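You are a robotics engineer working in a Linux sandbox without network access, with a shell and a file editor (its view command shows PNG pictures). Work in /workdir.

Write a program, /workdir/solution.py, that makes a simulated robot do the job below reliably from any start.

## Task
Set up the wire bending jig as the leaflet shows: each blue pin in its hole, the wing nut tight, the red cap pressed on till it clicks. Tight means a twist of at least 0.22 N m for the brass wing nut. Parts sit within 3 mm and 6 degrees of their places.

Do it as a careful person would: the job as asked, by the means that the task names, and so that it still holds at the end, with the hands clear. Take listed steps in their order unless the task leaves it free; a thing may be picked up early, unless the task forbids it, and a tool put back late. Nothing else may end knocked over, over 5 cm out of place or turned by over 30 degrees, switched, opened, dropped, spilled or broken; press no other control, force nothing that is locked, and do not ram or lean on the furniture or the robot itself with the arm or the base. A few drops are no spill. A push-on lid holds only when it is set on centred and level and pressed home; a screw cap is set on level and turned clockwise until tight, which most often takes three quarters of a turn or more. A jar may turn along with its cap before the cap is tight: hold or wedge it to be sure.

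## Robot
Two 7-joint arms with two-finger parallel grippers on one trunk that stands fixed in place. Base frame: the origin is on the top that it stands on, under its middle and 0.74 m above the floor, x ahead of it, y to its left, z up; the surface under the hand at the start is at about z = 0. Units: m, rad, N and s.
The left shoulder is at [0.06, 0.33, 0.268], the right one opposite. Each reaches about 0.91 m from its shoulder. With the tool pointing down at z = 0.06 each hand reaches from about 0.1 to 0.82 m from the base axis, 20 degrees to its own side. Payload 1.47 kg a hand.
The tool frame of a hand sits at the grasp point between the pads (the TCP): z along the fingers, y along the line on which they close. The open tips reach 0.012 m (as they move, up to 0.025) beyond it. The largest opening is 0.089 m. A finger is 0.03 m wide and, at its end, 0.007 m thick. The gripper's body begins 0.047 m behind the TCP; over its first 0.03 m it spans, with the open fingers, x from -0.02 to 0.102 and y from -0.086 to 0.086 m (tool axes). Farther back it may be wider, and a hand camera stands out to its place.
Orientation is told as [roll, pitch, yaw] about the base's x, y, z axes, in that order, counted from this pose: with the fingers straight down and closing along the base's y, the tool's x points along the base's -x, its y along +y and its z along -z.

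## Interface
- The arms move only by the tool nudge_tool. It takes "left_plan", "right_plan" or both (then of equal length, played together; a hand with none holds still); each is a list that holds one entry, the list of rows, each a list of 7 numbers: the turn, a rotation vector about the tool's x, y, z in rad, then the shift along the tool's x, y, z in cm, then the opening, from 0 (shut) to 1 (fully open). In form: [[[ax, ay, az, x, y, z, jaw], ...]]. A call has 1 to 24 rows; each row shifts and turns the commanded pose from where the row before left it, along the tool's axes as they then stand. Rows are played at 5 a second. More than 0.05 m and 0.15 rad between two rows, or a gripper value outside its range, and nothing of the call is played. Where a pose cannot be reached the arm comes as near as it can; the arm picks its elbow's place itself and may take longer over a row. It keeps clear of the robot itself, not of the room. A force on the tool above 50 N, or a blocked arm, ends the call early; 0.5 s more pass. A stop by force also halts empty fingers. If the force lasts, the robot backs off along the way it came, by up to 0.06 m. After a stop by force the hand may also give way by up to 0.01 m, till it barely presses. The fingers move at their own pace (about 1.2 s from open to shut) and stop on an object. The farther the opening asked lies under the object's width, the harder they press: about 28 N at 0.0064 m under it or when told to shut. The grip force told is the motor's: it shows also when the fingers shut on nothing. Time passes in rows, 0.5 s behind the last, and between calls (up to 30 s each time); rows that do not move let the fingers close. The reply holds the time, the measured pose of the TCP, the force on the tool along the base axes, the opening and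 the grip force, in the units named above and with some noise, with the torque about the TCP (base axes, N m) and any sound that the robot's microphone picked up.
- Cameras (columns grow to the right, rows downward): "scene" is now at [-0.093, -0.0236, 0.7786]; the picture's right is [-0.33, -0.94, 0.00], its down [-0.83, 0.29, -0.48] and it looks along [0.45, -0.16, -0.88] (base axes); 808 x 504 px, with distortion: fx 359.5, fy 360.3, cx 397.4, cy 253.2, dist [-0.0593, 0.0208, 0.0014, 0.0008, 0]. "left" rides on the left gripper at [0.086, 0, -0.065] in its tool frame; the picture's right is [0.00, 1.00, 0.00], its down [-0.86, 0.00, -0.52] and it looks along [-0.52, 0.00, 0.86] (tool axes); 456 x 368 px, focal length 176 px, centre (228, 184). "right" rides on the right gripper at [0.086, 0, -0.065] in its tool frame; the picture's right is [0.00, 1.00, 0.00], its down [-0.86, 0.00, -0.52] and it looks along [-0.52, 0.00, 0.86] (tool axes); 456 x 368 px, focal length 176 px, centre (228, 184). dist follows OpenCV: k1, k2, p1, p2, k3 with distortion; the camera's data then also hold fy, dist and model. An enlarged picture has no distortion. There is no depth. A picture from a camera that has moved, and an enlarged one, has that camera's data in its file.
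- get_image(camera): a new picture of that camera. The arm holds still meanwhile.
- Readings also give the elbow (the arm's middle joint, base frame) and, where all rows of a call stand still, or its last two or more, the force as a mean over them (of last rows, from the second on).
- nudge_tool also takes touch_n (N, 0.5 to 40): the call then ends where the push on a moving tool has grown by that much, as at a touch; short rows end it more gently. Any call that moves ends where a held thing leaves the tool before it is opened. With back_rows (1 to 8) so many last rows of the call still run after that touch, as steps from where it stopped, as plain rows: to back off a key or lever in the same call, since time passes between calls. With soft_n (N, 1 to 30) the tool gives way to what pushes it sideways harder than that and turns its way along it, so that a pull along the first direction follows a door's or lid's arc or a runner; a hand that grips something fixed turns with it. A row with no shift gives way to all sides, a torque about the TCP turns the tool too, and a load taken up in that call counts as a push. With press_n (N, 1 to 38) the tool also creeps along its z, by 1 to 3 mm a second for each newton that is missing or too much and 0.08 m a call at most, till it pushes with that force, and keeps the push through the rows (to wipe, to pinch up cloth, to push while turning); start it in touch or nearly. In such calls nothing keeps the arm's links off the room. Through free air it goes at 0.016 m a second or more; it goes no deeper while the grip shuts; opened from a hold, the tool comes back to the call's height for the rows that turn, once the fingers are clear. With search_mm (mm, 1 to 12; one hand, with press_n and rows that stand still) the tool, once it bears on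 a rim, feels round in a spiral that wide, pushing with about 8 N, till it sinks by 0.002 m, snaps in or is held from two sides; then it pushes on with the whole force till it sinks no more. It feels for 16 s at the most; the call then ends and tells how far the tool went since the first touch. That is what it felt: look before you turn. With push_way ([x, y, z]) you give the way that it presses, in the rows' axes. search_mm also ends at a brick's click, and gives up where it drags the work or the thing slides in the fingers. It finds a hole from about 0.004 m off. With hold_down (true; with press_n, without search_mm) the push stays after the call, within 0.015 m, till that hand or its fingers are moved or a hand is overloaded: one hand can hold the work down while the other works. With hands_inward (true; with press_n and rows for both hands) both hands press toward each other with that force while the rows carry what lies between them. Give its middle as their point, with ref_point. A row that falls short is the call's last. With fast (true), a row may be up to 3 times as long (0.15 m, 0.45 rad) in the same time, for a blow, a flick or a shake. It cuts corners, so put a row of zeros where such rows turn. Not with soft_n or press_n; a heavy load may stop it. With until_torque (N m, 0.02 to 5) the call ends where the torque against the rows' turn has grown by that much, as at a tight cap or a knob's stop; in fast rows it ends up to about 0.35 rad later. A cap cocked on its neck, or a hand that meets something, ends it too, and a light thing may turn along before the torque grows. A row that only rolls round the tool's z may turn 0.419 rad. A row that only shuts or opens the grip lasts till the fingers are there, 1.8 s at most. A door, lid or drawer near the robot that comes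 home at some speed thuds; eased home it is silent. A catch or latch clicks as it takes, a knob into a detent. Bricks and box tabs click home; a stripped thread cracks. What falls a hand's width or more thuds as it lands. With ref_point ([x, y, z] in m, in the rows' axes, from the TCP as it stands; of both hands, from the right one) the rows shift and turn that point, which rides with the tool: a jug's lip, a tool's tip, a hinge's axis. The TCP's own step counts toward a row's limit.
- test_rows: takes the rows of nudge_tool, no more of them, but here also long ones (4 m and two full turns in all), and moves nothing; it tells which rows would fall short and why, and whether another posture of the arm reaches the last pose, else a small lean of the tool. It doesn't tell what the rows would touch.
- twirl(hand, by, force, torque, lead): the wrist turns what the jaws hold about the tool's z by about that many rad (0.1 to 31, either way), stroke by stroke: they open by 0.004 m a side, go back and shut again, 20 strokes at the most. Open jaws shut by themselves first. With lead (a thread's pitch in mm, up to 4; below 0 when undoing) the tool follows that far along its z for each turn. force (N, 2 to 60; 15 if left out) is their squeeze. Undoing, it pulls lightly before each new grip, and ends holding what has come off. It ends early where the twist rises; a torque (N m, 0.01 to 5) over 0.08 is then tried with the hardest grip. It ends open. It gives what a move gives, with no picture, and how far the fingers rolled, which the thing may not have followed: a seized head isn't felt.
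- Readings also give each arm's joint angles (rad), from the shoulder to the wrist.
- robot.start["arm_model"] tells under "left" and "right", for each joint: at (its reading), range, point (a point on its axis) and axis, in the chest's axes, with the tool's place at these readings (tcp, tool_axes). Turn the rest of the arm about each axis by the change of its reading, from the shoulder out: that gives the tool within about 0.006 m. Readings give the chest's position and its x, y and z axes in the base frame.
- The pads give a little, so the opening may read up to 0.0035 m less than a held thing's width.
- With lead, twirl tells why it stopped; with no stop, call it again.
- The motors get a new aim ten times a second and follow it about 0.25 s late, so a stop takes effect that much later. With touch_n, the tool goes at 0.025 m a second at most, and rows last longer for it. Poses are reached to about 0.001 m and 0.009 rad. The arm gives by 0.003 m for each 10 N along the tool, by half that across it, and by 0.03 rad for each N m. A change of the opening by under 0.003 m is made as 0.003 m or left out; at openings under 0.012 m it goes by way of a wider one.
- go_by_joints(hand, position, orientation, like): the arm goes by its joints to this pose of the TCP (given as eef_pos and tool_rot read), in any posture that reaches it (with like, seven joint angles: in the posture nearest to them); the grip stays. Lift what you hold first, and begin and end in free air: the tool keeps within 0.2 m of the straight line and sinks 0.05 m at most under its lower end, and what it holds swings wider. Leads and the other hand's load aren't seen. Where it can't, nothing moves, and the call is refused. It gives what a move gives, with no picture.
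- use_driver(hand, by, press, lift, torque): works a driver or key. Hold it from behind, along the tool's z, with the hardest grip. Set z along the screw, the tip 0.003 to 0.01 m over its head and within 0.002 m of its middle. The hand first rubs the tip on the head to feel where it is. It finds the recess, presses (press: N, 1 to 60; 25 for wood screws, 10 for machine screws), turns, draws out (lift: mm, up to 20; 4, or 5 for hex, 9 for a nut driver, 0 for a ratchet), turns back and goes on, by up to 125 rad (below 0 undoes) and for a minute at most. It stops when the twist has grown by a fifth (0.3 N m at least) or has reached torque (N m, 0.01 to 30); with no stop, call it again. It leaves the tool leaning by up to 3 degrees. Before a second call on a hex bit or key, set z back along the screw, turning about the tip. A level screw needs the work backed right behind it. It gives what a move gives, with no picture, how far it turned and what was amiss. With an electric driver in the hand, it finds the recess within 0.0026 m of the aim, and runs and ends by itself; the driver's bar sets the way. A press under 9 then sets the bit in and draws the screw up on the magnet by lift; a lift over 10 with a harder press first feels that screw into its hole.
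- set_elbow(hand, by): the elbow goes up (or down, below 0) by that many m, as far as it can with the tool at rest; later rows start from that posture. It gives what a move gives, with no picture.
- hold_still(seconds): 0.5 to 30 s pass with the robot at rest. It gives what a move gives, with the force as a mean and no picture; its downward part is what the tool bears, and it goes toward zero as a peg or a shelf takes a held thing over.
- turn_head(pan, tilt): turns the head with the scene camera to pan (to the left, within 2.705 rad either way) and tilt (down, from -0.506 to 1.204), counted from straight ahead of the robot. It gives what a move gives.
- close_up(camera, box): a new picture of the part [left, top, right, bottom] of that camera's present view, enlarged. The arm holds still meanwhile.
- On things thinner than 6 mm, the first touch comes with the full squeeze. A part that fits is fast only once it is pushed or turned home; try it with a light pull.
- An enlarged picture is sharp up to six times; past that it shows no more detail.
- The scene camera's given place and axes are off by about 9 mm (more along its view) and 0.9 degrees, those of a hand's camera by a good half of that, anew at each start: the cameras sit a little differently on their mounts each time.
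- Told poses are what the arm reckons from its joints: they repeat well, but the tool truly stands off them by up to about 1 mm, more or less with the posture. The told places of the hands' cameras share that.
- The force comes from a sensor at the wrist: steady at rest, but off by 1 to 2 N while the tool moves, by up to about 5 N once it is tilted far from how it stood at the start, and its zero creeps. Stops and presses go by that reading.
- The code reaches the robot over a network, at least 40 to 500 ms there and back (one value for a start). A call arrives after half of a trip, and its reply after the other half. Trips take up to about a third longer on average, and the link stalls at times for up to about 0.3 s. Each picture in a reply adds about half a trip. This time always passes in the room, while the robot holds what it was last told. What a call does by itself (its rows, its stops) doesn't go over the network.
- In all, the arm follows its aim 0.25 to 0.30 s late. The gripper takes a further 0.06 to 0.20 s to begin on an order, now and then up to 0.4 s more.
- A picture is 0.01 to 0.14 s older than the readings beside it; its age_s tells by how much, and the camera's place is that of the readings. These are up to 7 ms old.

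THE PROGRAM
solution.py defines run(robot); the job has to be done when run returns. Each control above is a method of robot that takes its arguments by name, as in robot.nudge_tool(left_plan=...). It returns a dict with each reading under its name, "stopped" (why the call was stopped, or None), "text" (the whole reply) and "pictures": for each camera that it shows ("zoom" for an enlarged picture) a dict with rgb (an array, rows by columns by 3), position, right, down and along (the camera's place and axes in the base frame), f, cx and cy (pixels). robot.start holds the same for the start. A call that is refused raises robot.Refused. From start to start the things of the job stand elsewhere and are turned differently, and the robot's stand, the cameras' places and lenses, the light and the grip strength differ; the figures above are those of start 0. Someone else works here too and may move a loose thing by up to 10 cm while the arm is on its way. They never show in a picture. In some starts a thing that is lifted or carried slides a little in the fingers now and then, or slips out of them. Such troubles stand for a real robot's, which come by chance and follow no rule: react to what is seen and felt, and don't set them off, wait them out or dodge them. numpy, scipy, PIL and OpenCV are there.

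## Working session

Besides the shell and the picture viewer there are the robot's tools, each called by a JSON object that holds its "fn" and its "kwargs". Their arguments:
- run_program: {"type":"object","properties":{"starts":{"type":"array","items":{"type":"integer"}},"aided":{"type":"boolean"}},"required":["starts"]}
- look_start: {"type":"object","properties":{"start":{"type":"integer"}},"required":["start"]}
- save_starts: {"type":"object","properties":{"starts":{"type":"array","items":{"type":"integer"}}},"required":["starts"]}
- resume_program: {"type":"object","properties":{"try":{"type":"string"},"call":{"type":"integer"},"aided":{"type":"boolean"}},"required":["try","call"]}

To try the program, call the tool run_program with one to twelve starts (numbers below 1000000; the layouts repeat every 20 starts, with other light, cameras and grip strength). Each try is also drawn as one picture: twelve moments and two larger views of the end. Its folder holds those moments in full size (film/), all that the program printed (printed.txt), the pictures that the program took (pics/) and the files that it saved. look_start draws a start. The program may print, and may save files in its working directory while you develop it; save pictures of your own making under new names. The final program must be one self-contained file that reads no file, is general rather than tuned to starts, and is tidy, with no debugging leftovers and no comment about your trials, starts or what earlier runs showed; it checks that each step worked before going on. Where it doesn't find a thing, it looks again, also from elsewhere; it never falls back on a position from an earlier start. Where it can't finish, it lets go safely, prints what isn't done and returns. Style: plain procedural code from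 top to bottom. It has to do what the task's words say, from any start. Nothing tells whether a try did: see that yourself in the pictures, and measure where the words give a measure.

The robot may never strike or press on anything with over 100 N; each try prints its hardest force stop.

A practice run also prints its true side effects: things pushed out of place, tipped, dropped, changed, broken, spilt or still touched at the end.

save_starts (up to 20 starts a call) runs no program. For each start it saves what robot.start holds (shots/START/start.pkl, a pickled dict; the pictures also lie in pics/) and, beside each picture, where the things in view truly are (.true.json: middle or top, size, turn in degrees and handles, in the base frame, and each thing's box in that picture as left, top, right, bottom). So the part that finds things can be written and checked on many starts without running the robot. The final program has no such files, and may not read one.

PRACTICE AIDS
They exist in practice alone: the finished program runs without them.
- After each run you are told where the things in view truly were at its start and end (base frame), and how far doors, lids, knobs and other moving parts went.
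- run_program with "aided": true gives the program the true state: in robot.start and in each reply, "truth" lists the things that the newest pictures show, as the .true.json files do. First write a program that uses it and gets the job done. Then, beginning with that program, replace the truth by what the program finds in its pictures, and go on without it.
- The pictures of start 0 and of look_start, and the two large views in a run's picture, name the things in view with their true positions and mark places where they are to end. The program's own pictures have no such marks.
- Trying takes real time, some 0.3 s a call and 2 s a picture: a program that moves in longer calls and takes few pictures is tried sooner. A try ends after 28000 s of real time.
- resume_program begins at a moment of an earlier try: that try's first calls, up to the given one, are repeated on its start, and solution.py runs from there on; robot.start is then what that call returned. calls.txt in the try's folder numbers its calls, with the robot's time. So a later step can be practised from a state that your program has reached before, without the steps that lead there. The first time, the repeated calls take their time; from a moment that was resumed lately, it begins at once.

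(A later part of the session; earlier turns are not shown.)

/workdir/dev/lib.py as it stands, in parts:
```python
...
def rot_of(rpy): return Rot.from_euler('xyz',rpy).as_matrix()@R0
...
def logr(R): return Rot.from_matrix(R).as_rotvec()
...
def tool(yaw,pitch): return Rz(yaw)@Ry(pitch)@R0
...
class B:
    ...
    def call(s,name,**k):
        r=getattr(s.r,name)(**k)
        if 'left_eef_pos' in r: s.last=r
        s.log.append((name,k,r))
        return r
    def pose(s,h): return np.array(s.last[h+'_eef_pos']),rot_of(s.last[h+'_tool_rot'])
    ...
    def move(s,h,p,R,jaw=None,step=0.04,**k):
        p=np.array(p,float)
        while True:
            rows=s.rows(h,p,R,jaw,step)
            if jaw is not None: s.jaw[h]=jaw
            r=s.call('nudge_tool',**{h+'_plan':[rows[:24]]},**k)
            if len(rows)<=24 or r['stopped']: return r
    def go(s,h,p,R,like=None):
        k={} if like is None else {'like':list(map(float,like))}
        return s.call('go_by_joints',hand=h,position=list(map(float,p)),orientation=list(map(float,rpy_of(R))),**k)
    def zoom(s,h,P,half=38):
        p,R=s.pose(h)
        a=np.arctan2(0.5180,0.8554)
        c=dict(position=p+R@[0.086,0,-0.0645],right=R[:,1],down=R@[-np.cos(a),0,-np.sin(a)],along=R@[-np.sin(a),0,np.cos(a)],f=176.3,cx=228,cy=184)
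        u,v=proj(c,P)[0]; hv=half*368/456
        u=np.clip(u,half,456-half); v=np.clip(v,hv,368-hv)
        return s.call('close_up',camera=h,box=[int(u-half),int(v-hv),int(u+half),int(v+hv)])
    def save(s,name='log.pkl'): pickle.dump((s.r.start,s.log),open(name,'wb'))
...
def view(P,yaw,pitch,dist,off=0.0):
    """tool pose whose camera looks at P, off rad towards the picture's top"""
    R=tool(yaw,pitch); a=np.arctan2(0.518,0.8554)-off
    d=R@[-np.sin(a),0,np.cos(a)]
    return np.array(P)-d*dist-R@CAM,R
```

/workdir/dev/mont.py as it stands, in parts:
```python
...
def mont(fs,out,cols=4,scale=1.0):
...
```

View /workdir/pics/a.png

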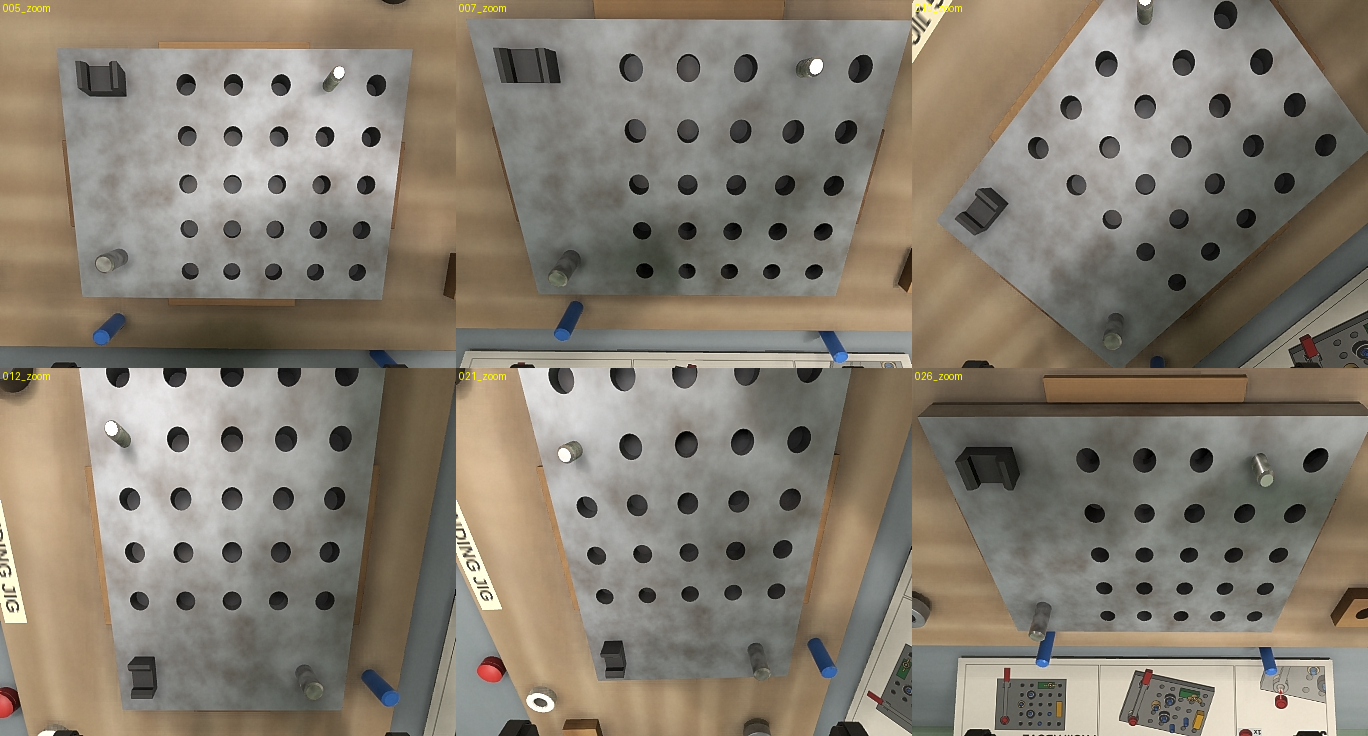

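```bash
cd /workdir; cat >> dev/lib.py <<'E'

class Arm:
    def __init__(s,start,h):
        m=start['arm_model'][h]; s.h=h
        s.at=np.array(m['at']); s.lim=np.array(m['range']); C=np.array(start['chest position'])
        s.pt=np.array(m['point'])+C; s.ax=np.array(m['axis']); s.ax/=np.linalg.norm(s.ax,axis=1)[:,None]
        s.tcp=np.array(m['tcp'])+C; s.R=np.array(m['tool_axes']).T
    def fk(s,q):
        Rs=Rot.from_rotvec(s.ax*(q-s.at)[:,None]).as_matrix()
        R=np.eye(3);t=np.zeros(3);pts=[];axs=[]
        for i in range(7):
            pts.append(R@s.pt[i]+t);axs.append(R@s.ax[i])
            t=t+R@(s.pt[i]-Rs[i]@s.pt[i]);R=R@Rs[i]
        return R@s.tcp+t,R@s.R,np.array(pts),np.array(axs)
    def ik(s,p,R,q0,rest=None):
        q=np.array(q0,float); rest=q.copy() if rest is None else rest
        W=np.array([0.3,0,1,0,0.3,0,0])
        for it in range(60):
            a,A,pts,axs=s.fk(q)
            e=np.r_[p-a,0.3*logr(R@A.T)]
            J=np.vstack([np.cross(axs,a-pts).T,0.3*axs.T])
            Ji=J.T@np.linalg.inv(J@J.T+1e-5*np.eye(6))
            dq=Ji@e+(np.eye(7)-Ji@J)@(W*(rest-q))*(0.5 if it<40 else 0)
            dq*=min(1,0.4/max(1e-9,np.abs(dq).max()))
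            q=q+dq
            for k in (6,): q[k]=(q[k]+np.pi)%(2*np.pi)-np.pi
            q[:6]=np.clip(q[:6],s.lim[:6,0]+0.05,s.lim[:6,1]-0.05)
            if np.abs(dq).max()<1e-3: break
        return q,np.linalg.norm(e)
    def natural(s,p,R):
        w=p-R[:,2]*0.25
        az=np.arctan2(w[1]-s.pt[0][1],w[0]-s.pt[0][0])*s.ax[0][2]
        q0=np.array([az,-0.3,0,2.0,0,1.4,0])
        a,A,pts,axs=s.fk(q0)
        q0[6]=np.arctan2(np.cross(A[:,0],R[:,0])@axs[6],A[:,0]@R[:,0])
        return s.ik(p,R,q0)
E
python3 -c "
import sys; sys.path.insert(0,'dev')
from lib import *
np.set_printoptions(precision=4,suppress=True)
st,log=pickle.load(open('runs/005_start3/log.pkl','rb'))
for h in ('left','right'):
    A=Arm(st,h)
    p,R,pts,axs=A.fk(np.zeros(7)); print(p,R,pts,axs,sep='\n')
A=Arm(st,'left')
for n,k,r in log[:22:2]:
    if 'left_eef_pos' in r:
        p,R,_,_=A.fk(np.array(r['left_joint angles'])); print(p-r['left_eef_pos'],logr(R@rot_of(r['left_tool_rot']).T))
t=time.time()
for h in ('left','right'):
  A=Arm(st,h)
  for yaw in (0,1.5,3,-1.5): print(A.natural(np.array([0.4,0,0.1]),tool(yaw,0)), A.natural(np.array([0.4,0,0.1]),tool(yaw,1.0)))
print(time.time()-t)
"
```

```text
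[-0.041   0.3301  1.1502]
[[-1.     -0.     -0.    ]
 [ 0.     -1.     -0.0001]
 [-0.     -0.0001  1.    ]]
[[ 0.0599  0.3301  0.2679]
 [ 0.0599  0.3301  0.2679]
 [ 0.06    0.3301  0.5609]
 [ 0.1124  0.3301  0.5609]
 [ 0.0348  0.3301  0.9034]
 [ 0.0348  0.3301  0.9034]
 [-0.0411  0.3301  1.0004]]
[[ 0.      0.     -1.    ]
 [-0.      1.      0.    ]
 [ 0.      0.     -1.    ]
 [-0.      1.      0.    ]
 [ 0.      0.0001 -1.    ]
 [-0.      1.      0.    ]
 [ 0.      0.0001 -1.    ]]
[-0.041  -0.3298  1.1501]
[[-1.     -0.0001  0.0001]
 [ 0.0001 -1.     -0.    ]
 [ 0.0001 -0.      1.    ]]
[[ 0.0599 -0.3299  0.2679]
 [ 0.0599 -0.3299  0.2679]
 [ 0.0599 -0.3299  0.5609]
 [ 0.1124 -0.3299  0.5609]
 [ 0.035  -0.3299  0.9033]
 [ 0.035  -0.3299  0.9033]
 [-0.041  -0.3299  1.0003]]
[[ 0.      0.      1.    ]
 [-0.0001  1.      0.    ]
 [ 0.     -0.      1.    ]
 [ 0.      1.      0.    ]
 [ 0.0001 -0.0001  1.    ]
 [ 0.0001  1.      0.    ]
 [ 0.0001 -0.      1.    ]]
[-0.0004  0.      0.    ] [-0.0006  0.0009 -0.0021]
[0.0001 0.0005 0.0004] [-0.0001  0.0008  0.0018]
[-0.0004  0.0009 -0.0006] [0.0019 0.0011 0.    ]
[-0.0004  0.0004 -0.0003] [-0.0006  0.0009 -0.0005]
[0.0003 0.0005 0.0002] [0.0003 0.0001 0.0008]
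[-0.0004  0.0001 -0.0004] [ 0.0009 -0.0008 -0.0023]
[-0.0002  0.0005 -0.0005] [0.0004 0.0014 0.0007]
[ 0.     -0.0002 -0.0002] [-0.0018 -0.0002  0.0011]
[-0.0004 -0.0002 -0.0002] [-0.0012 -0.0003 -0.0008]
[ 0.0002  0.0004 -0.0002] [ 0.0018 -0.0013 -0.0017]
[-0.0002 -0.      0.    ] [-0.      0.0015  0.001 ]
(array([ 0.7706,  0.1947,  0.    ,  2.1994, -0.0001,  0.7476, -2.3709]), np.float64(2.715930886498894e-07)) (array([ 0.488 ,  0.8911,  0.0585,  1.2562,  0.4297,  1.8823, -2.6591]), np.float64(1.7709449220733712e-06))
(array([ 0.7706,  0.195 ,  0.0001,  2.1989, -0.0001,  0.7477, -0.8709]), np.float64(2.7318623921088663e-07)) (array([ 0.4027,  0.1943,  0.0602,  2.4332,  1.5822,  0.8814, -2.5174]), np.float64(1.531953398570644e-05))
(array([ 0.7704,  0.1951, -0.    ,  2.1988, -0.0001,  0.7477,  0.6288]), np.float64(2.733576505289936e-07)) (array([ 1.0348,  0.1213, -0.0455,  2.5259, -1.9243,  0.7336,  2.5865]), np.float64(2.2649055021784803e-05))
(array([ 0.7704,  0.1947, -0.    ,  2.1994, -0.0001,  0.7476,  2.412 ]), np.float64(2.716347898394453e-07)) (array([ 1.0395,  0.9113, -0.0559,  1.2183, -0.4095,  1.9103,  2.6758]), np.float64(1.7041308758159195e-06))
(array([ 0.7703,  0.1946,  0.    ,  2.1994,  0.0001,  0.7475, -2.3714]), np.float64(2.7104169360338463e-07)) (array([ 0.4877,  0.8909,  0.0584,  1.2564,  0.4297,  1.8824, -2.6594]), np.float64(1.7709267576075535e-06))
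(array([ 0.7701,  0.1943, -0.    ,  2.1998,  0.0001,  0.7474,  2.4117]), np.float64(2.7001264076641046e-07)) (array([ 1.0393,  0.9106, -0.0559,  1.2195, -0.4094,  1.9097,  2.676 ]), np.float64(1.7034408108542127e-06))
(array([ 0.77  ,  0.1945, -0.0001,  2.1995,  0.0001,  0.7474,  0.9115]), np.float64(2.7078075461682546e-07)) (array([ 1.1527,  0.2088, -0.0628,  2.4131, -1.5308,  0.9065,  2.5099]), np.float64(1.43007608753136e-05))
(array([ 0.7701,  0.1948, -0.    ,  2.1991,  0.0001,  0.7475, -0.8716]), np.float64(2.717887833143611e-07)) (array([ 0.4021,  0.1945,  0.0603,  2.4332,  1.582 ,  0.8818, -2.5176]), np.float64(1.531340073497906e-05))
0.032401084899902344
```

```bash
cd /workdir; cat >> dev/lib.py <<'E'

def goto(b,arms,h,p,R,zsafe=0.2):
    import __main__
    q,e=arms[h].natural(np.array(p),R)
    if e>1e-3: return None
    p0,Ra=b.pose(h)
    if p0[2]<zsafe-0.06: b.move(h,[p0[0],p0[1],zsafe-0.05],Ra)
    pp=np.array(p,float); pp[2]=max(pp[2],zsafe-0.05)
    try:
        q,e=arms[h].natural(pp,R)
        r=b.go(h,pp,R,like=q)
    except b.r.Refused as e:
        b.log.append(('refused',str(e),None)); return None
    if pp[2]>p[2]+1e-4: r=b.move(h,p,R)
    return r
def park(b,arms,h):
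    s=1 if h=='left' else -1
    return goto(b,arms,h,np.array([0.12,s*0.70,0.33]),tool(s*1.4+np.pi,0))
E
cat > solution.py <<'E'
import sys; sys.path.insert(0,'/workdir/dev')
from lib import *
def run(robot):
    b=B(robot); arms={h:Arm(robot.start,h) for h in ('left','right')}
    park(b,arms,'left');park(b,arms,'right')
    b.call('turn_head',pan=0,tilt=1.1)
    r=b.call('get_image',camera='scene')
    tr=r['truth']; T={t['name']:t for t in tr}
    idx=[]
    for h in ('left','right'):
        P=np.array(T['drilled jig plate']['centre']); P[2]=0.034
        for yaw,pitch,dist in [(0,0.3,0.24),(0,-0.3,0.24),(1.57,0.0,0.24),(-1.57,0.,0.24),(3.14,0.,0.22),(3.14,0.5,0.24),(1.57,0.5,0.24),(-1.57,0.5,0.24)]:
            p,R=view(P,yaw,pitch,dist,0.3)
            if goto(b,arms,h,p,R) is None: continue
            b.zoom(h,P,120); idx.append((h,'plate',len(b.log)-1))
        names=['yellow stop block','small brass former','large black former','blue forming pin'] if h=='left' else ['green clamp bar','brass wing nut','red pivot cap','white pivot collar','bending lever']
        tg=[(n,np.array(T[n]['centre']),40) for n in names]
        if h=='left': tg+=[('stud',P+[-0.06,0.06,0.01],40)]
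        else: tg+=[('post',P+[0.055,-0.085,0.015],40),('cradle',P+[-0.06,-0.085,0.005],40),('head',np.array(T['bending lever']['centre'])+[0,0.075,0],40),('handle',np.array(T['bending lever']['centre'])+[0,-0.07,0],40)]
        for n,Q,half in tg:
            for yaw,pitch in [(3.14,0.5),(3.14,-0.2),(1.57,-0.2),(-1.57,-0.2),(0,-0.2)]:
                p,R=view(Q,yaw,pitch,0.19,0.25)
                if goto(b,arms,h,p,R,0.15) is None: continue
                b.zoom(h,Q,half if n!='bending lever' else 110); idx.append((h,n,len(b.log)-1))
        park(b,arms,h)
    b.save(); pickle.dump(idx,open('idx.pkl','wb'))
E
```

```text
(no output)
```

{"fn": "run_program", "kwargs": {"starts": [11], "aided": true}}

```text
start 11: the program crashed; ended at 8 s after 4 calls; force stops 0; side effects: none; picture: runs/006_start11/film.png
truly, at the start (base frame, m): blue forming pin middle [0.497, 0.233, 0.034], turned 61.0 degrees; blue forming pin middle [0.49, 0.314, 0.034], turned 40.0 degrees; blue forming pin middle [0.376, 0.067, 0.034], turned 99.0 degrees; blue forming pin middle [0.409, 0.151, 0.034], turned 150.0 degrees; blue forming pin middle [0.493, -0.145, 0.034], turned -56.0 degrees; large black former middle [0.357, 0.22, 0.022], turned -91.0 degrees; large black former middle [0.24, -0.071, 0.022], turned -126.0 degrees; small brass former middle [0.256, 0.298, 0.022], turned -141.0 degrees; yellow stop block middle [0.183, 0.241, 0.015], turned 89.0 degrees; green clamp bar middle [0.237, -0.274, 0.022], turned 75.0 degrees; white pivot collar middle [0.348, -0.379, 0.019], turned 105.0 degrees; bending lever middle [0.45, -0.345, 0.028], turned 0.0 degrees; brass wing nut middle [0.177, -0.327, 0.008], turned -68.0 degrees; red pivot cap middle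 [0.314, -0.253, 0.022], turned -60.0 degrees; drilled jig plate middle [0.385, -0.07, 0.041], turned -90.0 degrees; bending jig work board middle [0.365, -0.07, 0.014], turned -90.0 degrees
truly, at the end (base frame, m): blue forming pin middle [0.497, 0.233, 0.034], turned 61.0 degrees; blue forming pin middle [0.49, 0.314, 0.034], turned 40.0 degrees; blue forming pin middle [0.376, 0.067, 0.034], turned 99.0 degrees; blue forming pin middle [0.409, 0.151, 0.034], turned 150.0 degrees; blue forming pin middle [0.493, -0.145, 0.034], turned -56.0 degrees; large black former middle [0.357, 0.22, 0.022], turned -91.0 degrees; large black former middle [0.24, -0.071, 0.022], turned -126.0 degrees; small brass former middle [0.256, 0.298, 0.022], turned -141.0 degrees; yellow stop block middle [0.183, 0.241, 0.015], turned 89.0 degrees; green clamp bar middle [0.237, -0.274, 0.022], turned 75.0 degrees; white pivot collar middle [0.348, -0.379, 0.019], turned 105.0 degrees; bending lever middle [0.45, -0.345, 0.028], turned 0.0 degrees; brass wing nut middle [0.177, -0.327, 0.008], turned -68.0 degrees; red pivot cap middle [0.314, -0.253, 0.022], turned -60.0 degrees; orange work t-shirt middle [0.354, 0.508, 0.04], its own corners (two of the hem, then the upper outer ends) [[0.356, 0.626, 0.007], [0.365, 0.49, 0.001], [0.247, 0.607, 0.005], [0.42, 0.587, 0.001]], the middle of its top edge [0.334, 0.38, 0.01], 13% lying open
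Traceback (most recent call last):
  File "solution.py", line 11, in run
    P=np.array(T['drilled jig plate']['centre']); P[2]=0.034
               ~^^^^^^^^^^^^^^^^^^^^^
KeyError: 'drilled jig plate'
```

```bash
cd /workdir; sed -i "s/tr=r\['truth'\]; T=/tr=robot.start['truth']+r['truth']; T=/" solution.py
```

```text
(no output)
```

{"fn": "run_program", "kwargs": {"starts": [11], "aided": true}}

```text
start 11: the program ran to its end; ended at 245 s after 140 calls; force stops 0; side effects: none; picture: runs/007_start11/film.png
truly, at the start (base frame, m): blue forming pin middle [0.497, 0.233, 0.034], turned 61.0 degrees; blue forming pin middle [0.49, 0.314, 0.034], turned 40.0 degrees; blue forming pin middle [0.376, 0.067, 0.034], turned 99.0 degrees; blue forming pin middle [0.409, 0.151, 0.034], turned 150.0 degrees; blue forming pin middle [0.493, -0.145, 0.034], turned -56.0 degrees; large black former middle [0.357, 0.22, 0.022], turned -91.0 degrees; large black former middle [0.24, -0.071, 0.022], turned -126.0 degrees; small brass former middle [0.256, 0.298, 0.022], turned -141.0 degrees; yellow stop block middle [0.183, 0.241, 0.015], turned 89.0 degrees; green clamp bar middle [0.237, -0.274, 0.022], turned 75.0 degrees; white pivot collar middle [0.348, -0.379, 0.019], turned 105.0 degrees; bending lever middle [0.45, -0.345, 0.028], turned 0.0 degrees; brass wing nut middle [0.177, -0.327, 0.008], turned -68.0 degrees; red pivot cap middle [0.314, -0.253, 0.022], turned -60.0 degrees; drilled jig plate middle [0.385, -0.07, 0.041], turned -90.0 degrees; bending jig work board middle [0.365, -0.07, 0.014], turned -90.0 degrees
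truly, at the end (base frame, m): blue forming pin middle [0.497, 0.233, 0.034], turned 61.0 degrees; blue forming pin middle [0.49, 0.314, 0.034], turned 40.0 degrees; blue forming pin middle [0.376, 0.067, 0.034], turned 99.0 degrees; blue forming pin middle [0.409, 0.151, 0.034], turned 150.0 degrees; blue forming pin middle [0.493, -0.145, 0.034], turned -56.0 degrees; large black former middle [0.357, 0.22, 0.022], turned -91.0 degrees; large black former middle [0.24, -0.071, 0.022], turned -126.0 degrees; small brass former middle [0.256, 0.298, 0.022], turned -141.0 degrees; yellow stop block middle [0.183, 0.241, 0.015], turned 89.0 degrees; green clamp bar middle [0.237, -0.274, 0.022], turned 75.0 degrees; white pivot collar middle [0.348, -0.379, 0.019], turned 105.0 degrees; bending lever middle [0.45, -0.345, 0.028], turned 0.0 degrees; brass wing nut middle [0.177, -0.327, 0.008], turned -68.0 degrees; red pivot cap middle [0.314, -0.253, 0.022], turned -60.0 degrees; orange work t-shirt middle [0.354, 0.508, 0.04], its own corners (two of the hem, then the upper outer ends) [[0.356, 0.626, 0.007], [0.365, 0.49, 0.001], [0.247, 0.607, 0.005], [0.42, 0.587, 0.001]], the middle of its top edge [0.334, 0.38, 0.01], 13% lying open
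```

```bash
cd /workdir; python3 -c "
import sys; sys.path.insert(0,'dev')
from lib import *; from mont import mont
st,log=pickle.load(open('runs/007_start11/log.pkl','rb')); idx=pickle.load(open('runs/007_start11/idx.pkl','rb'))
print([l[1] for l in log if l[0]=='refused'])
from collections import Counter; print(Counter((h,n) for h,n,i in idx))
def ims(ns,k=4): return [log[i][2]['pictures']['zoom']['rgb'] for n in ns for h,m,i in [x for x in idx if x[1]==n][:k]]
mont(ims(['yellow stop block','green clamp bar','brass wing nut']),'pics/a.png',4,0.9)
mont(ims(['small brass former','large black former','red pivot cap','white pivot collar','blue forming pin','stud'],2),'pics/b.png',4,0.9)
mont(ims(['post','cradle','head','handle'],3),'pics/c.png',4,0.9)
"
```

```text
[]
Counter({('right', 'plate'): 8, ('left', 'plate'): 7, ('left', 'large black former'): 5, ('left', 'blue forming pin'): 5, ('left', 'stud'): 5, ('right', 'post'): 5, ('right', 'red pivot cap'): 4, ('right', 'white pivot collar'): 4, ('right', 'bending lever'): 4, ('right', 'cradle'): 4, ('right', 'head'): 4, ('right', 'handle'): 4, ('left', 'small brass former'): 3, ('right', 'green clamp bar'): 3, ('left', 'yellow stop block'): 2})
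```

View /workdir/pics/a.png

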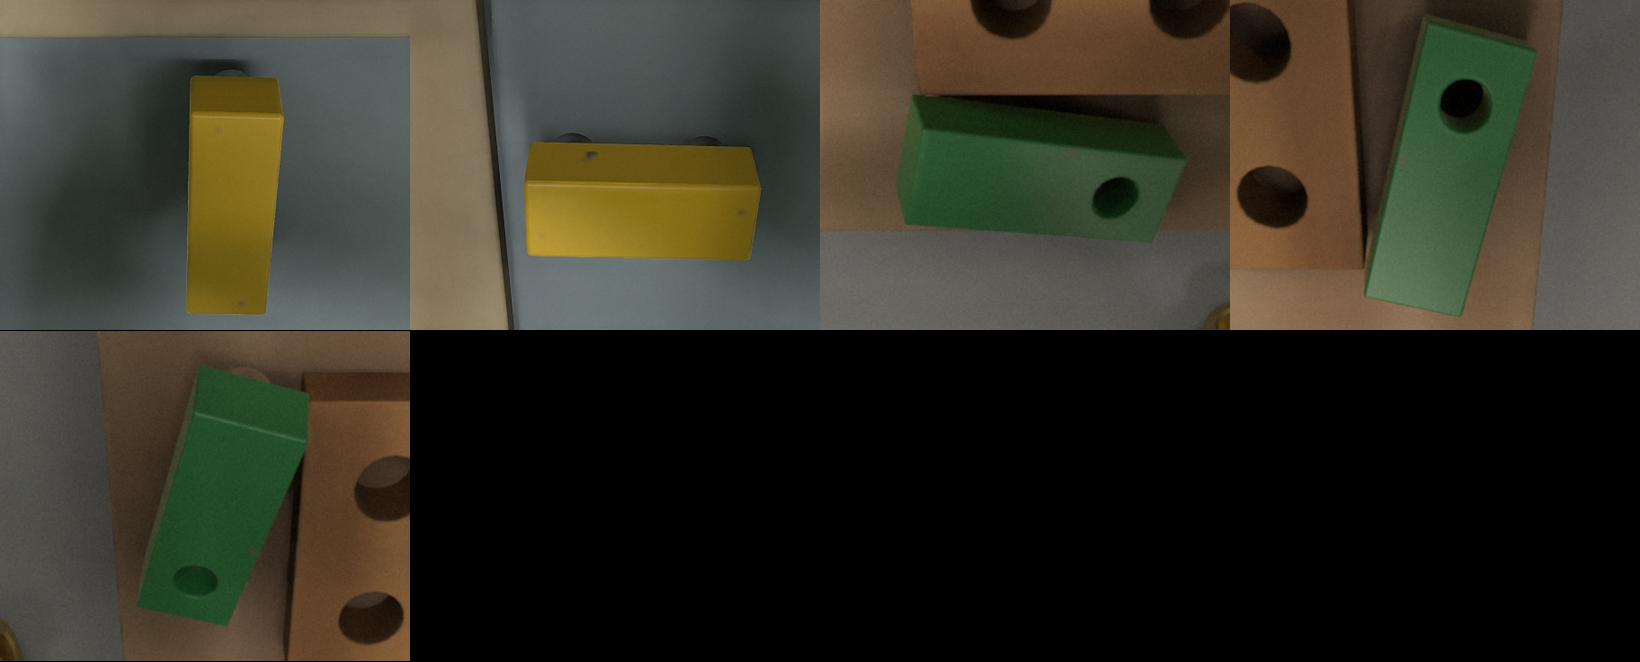

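View /workdir/pics/b.png

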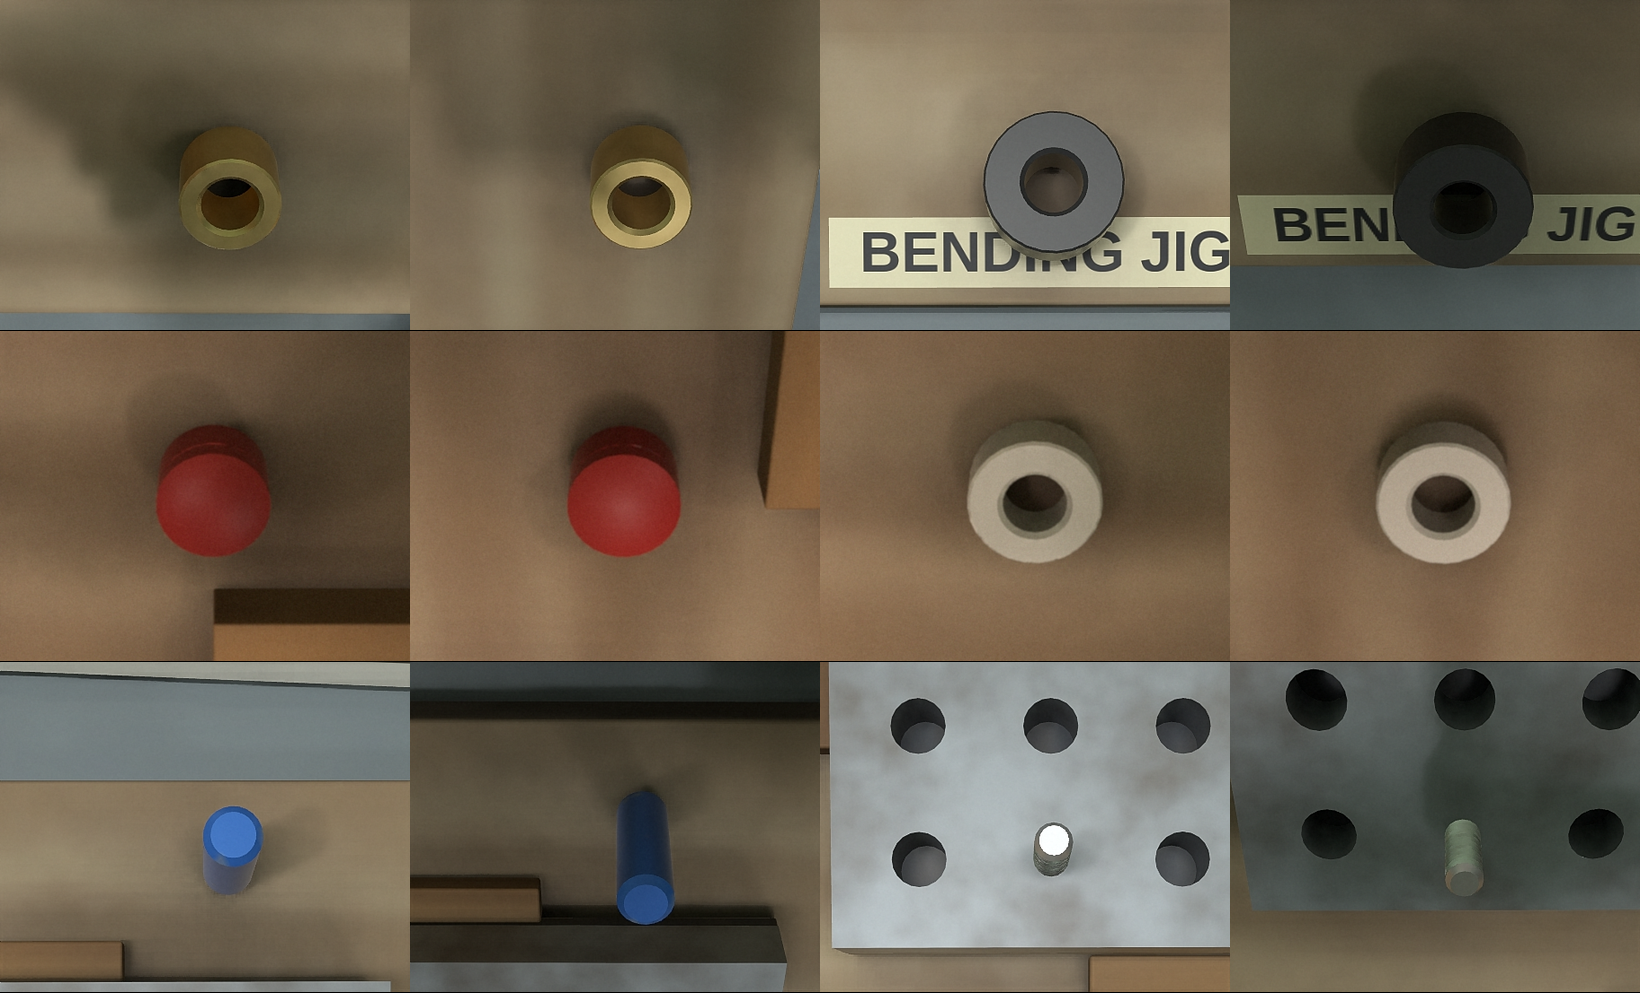

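View /workdir/pics/c.png

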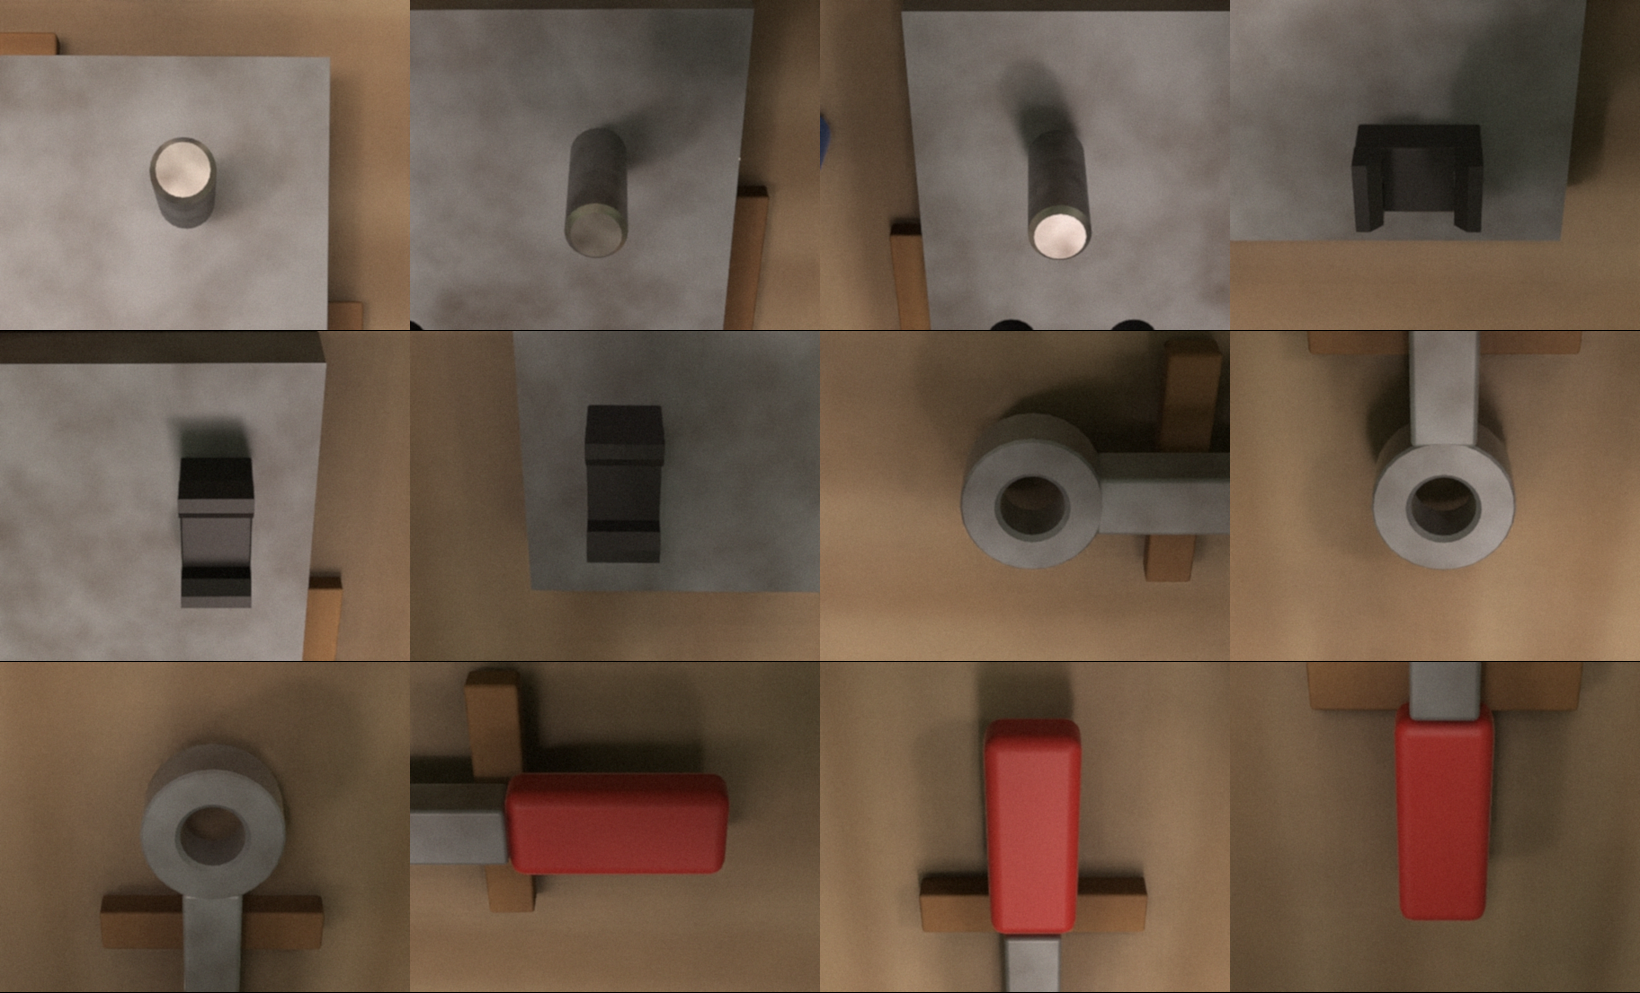

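```bash
cd /workdir; cat > solution.py <<'E'
import sys; sys.path.insert(0,'/workdir/dev')
from lib import *
def run(robot):
    b=B(robot); arms={h:Arm(robot.start,h) for h in ('left','right')}
    park(b,arms,'left');park(b,arms,'right')
    b.call('turn_head',pan=0,tilt=1.1)
    r=b.call('get_image',camera='scene')
    tr=robot.start['truth']+r['truth']; T={t['name']:t for t in tr}
    idx=[]
    for bx in ([100,130,400,317],[400,130,700,317],[100,260,400,447],[400,260,700,447]):
        b.call('close_up',camera='scene',box=bx); idx.append(('scene','scene',len(b.log)-1))
    five=T['drilled jig plate']['centre'][1]<-0.05
    for h in ('left','right'):
        P=np.array(T['drilled jig plate']['centre']); P[2]=0.034
        for yaw,pitch,dist in [(0,0.3,0.24),(0,-0.3,0.24),(1.57,0.0,0.24),(-1.57,0.,0.24),(3.14,0.,0.22),(3.14,0.5,0.24),(1.57,0.5,0.24),(-1.57,0.5,0.24)]:
            p,R=view(P,yaw,pitch,dist,0.3)
            if goto(b,arms,h,p,R) is None: continue
            b.zoom(h,P,120); idx.append((h,'plate',len(b.log)-1))
        names=['yellow stop block','small brass former'] if h=='left' else ['green clamp bar','brass wing nut','red pivot cap']
        tg=[(n,np.array(T[n]['centre']),40) for n in names]
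        if h=='right': tg+=[('stud',P+[-0.06,0.06,0.01],40),('post',P+[0.055,-0.085,0.015],40),('cradle',P+[-0.06,-0.085,0.005],40)]
        for n,Q,half in tg:
            vs=[(3.14,0.5),(3.14,-0.5),(2.2,-0.6),(1.3,-0.6),(-2.2,-0.6),(-1.3,-0.6),(0,-0.6)]
            if n in('stud','post','cradle'): vs=[(0,-0.6),(1.57,-0.6)]
            for yaw,pitch in vs:
                p,R=view(Q,yaw,pitch,0.19,0.3)
                if goto(b,arms,h,p,R,0.15) is None: continue
                b.zoom(h,Q,half); idx.append((h,n,len(b.log)-1))
        park(b,arms,h)
    if five:
        p,R=view([0.35,-0.1,0.2],-1.57,-0.9,0.36,0.3)
        goto(b,arms,'left',p,R)
        for yaw in (0,-1.57):
            goto(b,arms,'right',np.array([0.35,-0.1,0.18]),tool(yaw,0))
            for j in (1,0.6,0.3,0.0):
                b.move('right',np.array([0.35,-0.1,0.18]),tool(yaw,0),jaw=j); b.call('hold_still',seconds=1.5)
                b.zoom('left',[0.35,-0.1,0.22],85); idx.append(('left','grip',len(b.log)-1))
                if yaw==0: b.call('get_image',camera='right'); idx.append(('right','own',len(b.log)-1))
    b.save(); pickle.dump(idx,open('idx.pkl','wb'))
E
```

```text
(no output)
```

{"fn": "run_program", "kwargs": {"starts": [5,7], "aided": true}}

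```text
start 5: the program ran to its end; ended at 192 s after 131 calls; force stops 0; side effects: none; picture: runs/008_start5/film.png
truly, at the start (base frame, m): blue forming pin middle [0.493, 0.28, 0.034], turned -169.0 degrees; blue forming pin middle [0.522, 0.211, 0.02], turned 72.0 degrees; blue forming pin middle [0.413, 0.284, 0.034], turned 164.0 degrees; blue forming pin middle [0.496, 0.12, 0.034], turned -13.0 degrees; blue forming pin middle [0.449, 0.066, 0.034], turned 139.0 degrees; large black former middle [0.317, 0.236, 0.022], turned -113.0 degrees; large black former middle [0.286, 0.33, 0.022], turned -133.0 degrees; small brass former middle [0.285, 0.151, 0.022], turned 112.0 degrees; yellow stop block middle [0.24, -0.012, 0.029], turned -61.0 degrees; green clamp bar middle [0.297, -0.326, 0.024], turned 46.0 degrees; white pivot collar middle [0.259, -0.205, 0.019], turned -113.0 degrees; bending lever middle [0.45, -0.345, 0.028], turned 0.0 degrees; brass wing nut middle [0.194, -0.383, 0.008], turned 63.0 degrees; red pivot cap middle [0.171, -0.206, 0.008], turned -40.0 degrees; drilled jig plate middle [0.385, -0.07, 0.041], turned -90.0 degrees; bending jig leaflet middle [0.647, -0.158, 0.133], turned -89.0 degrees
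truly, at the end (base frame, m): blue forming pin middle [0.493, 0.28, 0.034], turned -169.0 degrees; blue forming pin middle [0.522, 0.211, 0.02], turned 72.0 degrees; blue forming pin middle [0.413, 0.284, 0.034], turned 164.0 degrees; blue forming pin middle [0.496, 0.12, 0.034], turned -13.0 degrees; blue forming pin middle [0.449, 0.066, 0.034], turned 139.0 degrees; large black former middle [0.317, 0.236, 0.022], turned -113.0 degrees; large black former middle [0.286, 0.33, 0.022], turned -133.0 degrees; small brass former middle [0.285, 0.151, 0.022], turned 112.0 degrees; yellow stop block middle [0.24, -0.012, 0.029], turned -61.0 degrees; green clamp bar middle [0.297, -0.326, 0.024], turned 46.0 degrees; white pivot collar middle [0.259, -0.205, 0.019], turned -113.0 degrees; bending lever middle [0.45, -0.345, 0.028], turned 0.0 degrees; brass wing nut middle [0.194, -0.383, 0.008], turned 63.0 degrees; red pivot cap middle [0.171, -0.206, 0.008], turned -40.0 degrees; drilled jig plate middle [0.385, -0.07, 0.041], turned -90.0 degrees; bending jig work board middle [0.365, -0.07, 0.014], turned -90.0 degrees

start 7: the program ran to its end; ended at 186 s after 99 calls; force stops 0; side effects: none; picture: runs/008_start7/film.png
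truly, at the start (base frame, m): blue forming pin middle [0.412, 0.291, 0.034], turned 50.0 degrees; blue forming pin middle [0.42, 0.402, 0.034], turned 37.0 degrees; blue forming pin middle [0.527, 0.393, 0.02], turned -59.0 degrees; blue forming pin middle [0.526, 0.015, 0.02], turned 80.0 degrees; blue forming pin middle [0.507, 0.059, 0.034], turned 135.0 degrees; large black former middle [0.313, 0.366, 0.022], turned 25.0 degrees; large black former middle [0.329, 0.277, 0.022], turned -22.0 degrees; small brass former middle [0.178, 0.15, 0.008], turned -156.0 degrees; yellow stop block middle [0.24, 0.349, 0.03], turned 43.0 degrees; green clamp bar middle [0.205, -0.19, 0.014], turned -144.0 degrees; white pivot collar middle [0.236, -0.131, 0.019], turned -23.0 degrees; bending lever middle [0.45, -0.245, 0.028], turned 0.0 degrees; brass wing nut middle [0.249, -0.267, 0.022], turned 10.0 degrees; red pivot cap middle [0.352, -0.204, 0.022], turned -119.0 degrees; drilled jig plate middle [0.385, 0.03, 0.041], turned -90.0 degrees; bending jig work board middle [0.365, 0.03, 0.014], turned -90.0 degrees
truly, at the end (base frame, m): blue forming pin middle [0.412, 0.291, 0.034], turned 50.0 degrees; blue forming pin middle [0.42, 0.402, 0.034], turned 37.0 degrees; blue forming pin middle [0.527, 0.393, 0.02], turned -59.0 degrees; blue forming pin middle [0.526, 0.015, 0.02], turned 80.0 degrees; blue forming pin middle [0.507, 0.059, 0.034], turned 135.0 degrees; large black former middle [0.313, 0.366, 0.022], turned 25.0 degrees; large black former middle [0.329, 0.277, 0.022], turned -22.0 degrees; small brass former middle [0.178, 0.15, 0.008], turned -156.0 degrees; yellow stop block middle [0.24, 0.349, 0.03], turned 43.0 degrees; green clamp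 bar middle [0.205, -0.19, 0.014], turned -144.0 degrees; white pivot collar middle [0.236, -0.131, 0.019], turned -23.0 degrees; bending lever middle [0.45, -0.245, 0.028], turned 0.0 degrees; brass wing nut middle [0.249, -0.267, 0.022], turned 10.0 degrees; red pivot cap middle [0.352, -0.204, 0.022], turned -119.0 degrees; orange work t-shirt middle [0.354, 0.608, 0.04], its own corners (two of the hem, then the upper outer ends) [[0.356, 0.726, 0.007], [0.365, 0.59, 0.001], [0.247, 0.707, 0.005], [0.42, 0.687, 0.001]], the middle of its top edge [0.334, 0.48, 0.01], 13% lying open
```

```bash
cd /workdir; python3 -c "
import sys; sys.path.insert(0,'dev')
from lib import *; from mont import mont
def ims(run,ns,k=4):
    st,log=pickle.load(open(run+'/log.pkl','rb')); idx=pickle.load(open(run+'/idx.pkl','rb'))
    return [list(log[i][2]['pictures'].values())[0]['rgb'] for n in ns for h,m,i in [x for x in idx if x[1]==n][:k]]
a='runs/008_start5';b='runs/008_start7'
mont(ims(b,['brass wing nut'],7)+ims(a,['green clamp bar'],5),'pics/a.png',4,0.9)
mont(ims(a,['red pivot cap'],2)+ims(a,['yellow stop block'],2)+ims(b,['small brass former'],2)+ims(a,['stud','post','cradle'],2),'pics/b.png',4,0.9)
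mont(ims(a,['grip'],8)+ims(a,['own'],4),'pics/c.png',4,0.9)
"
```

```text
(no output)
```

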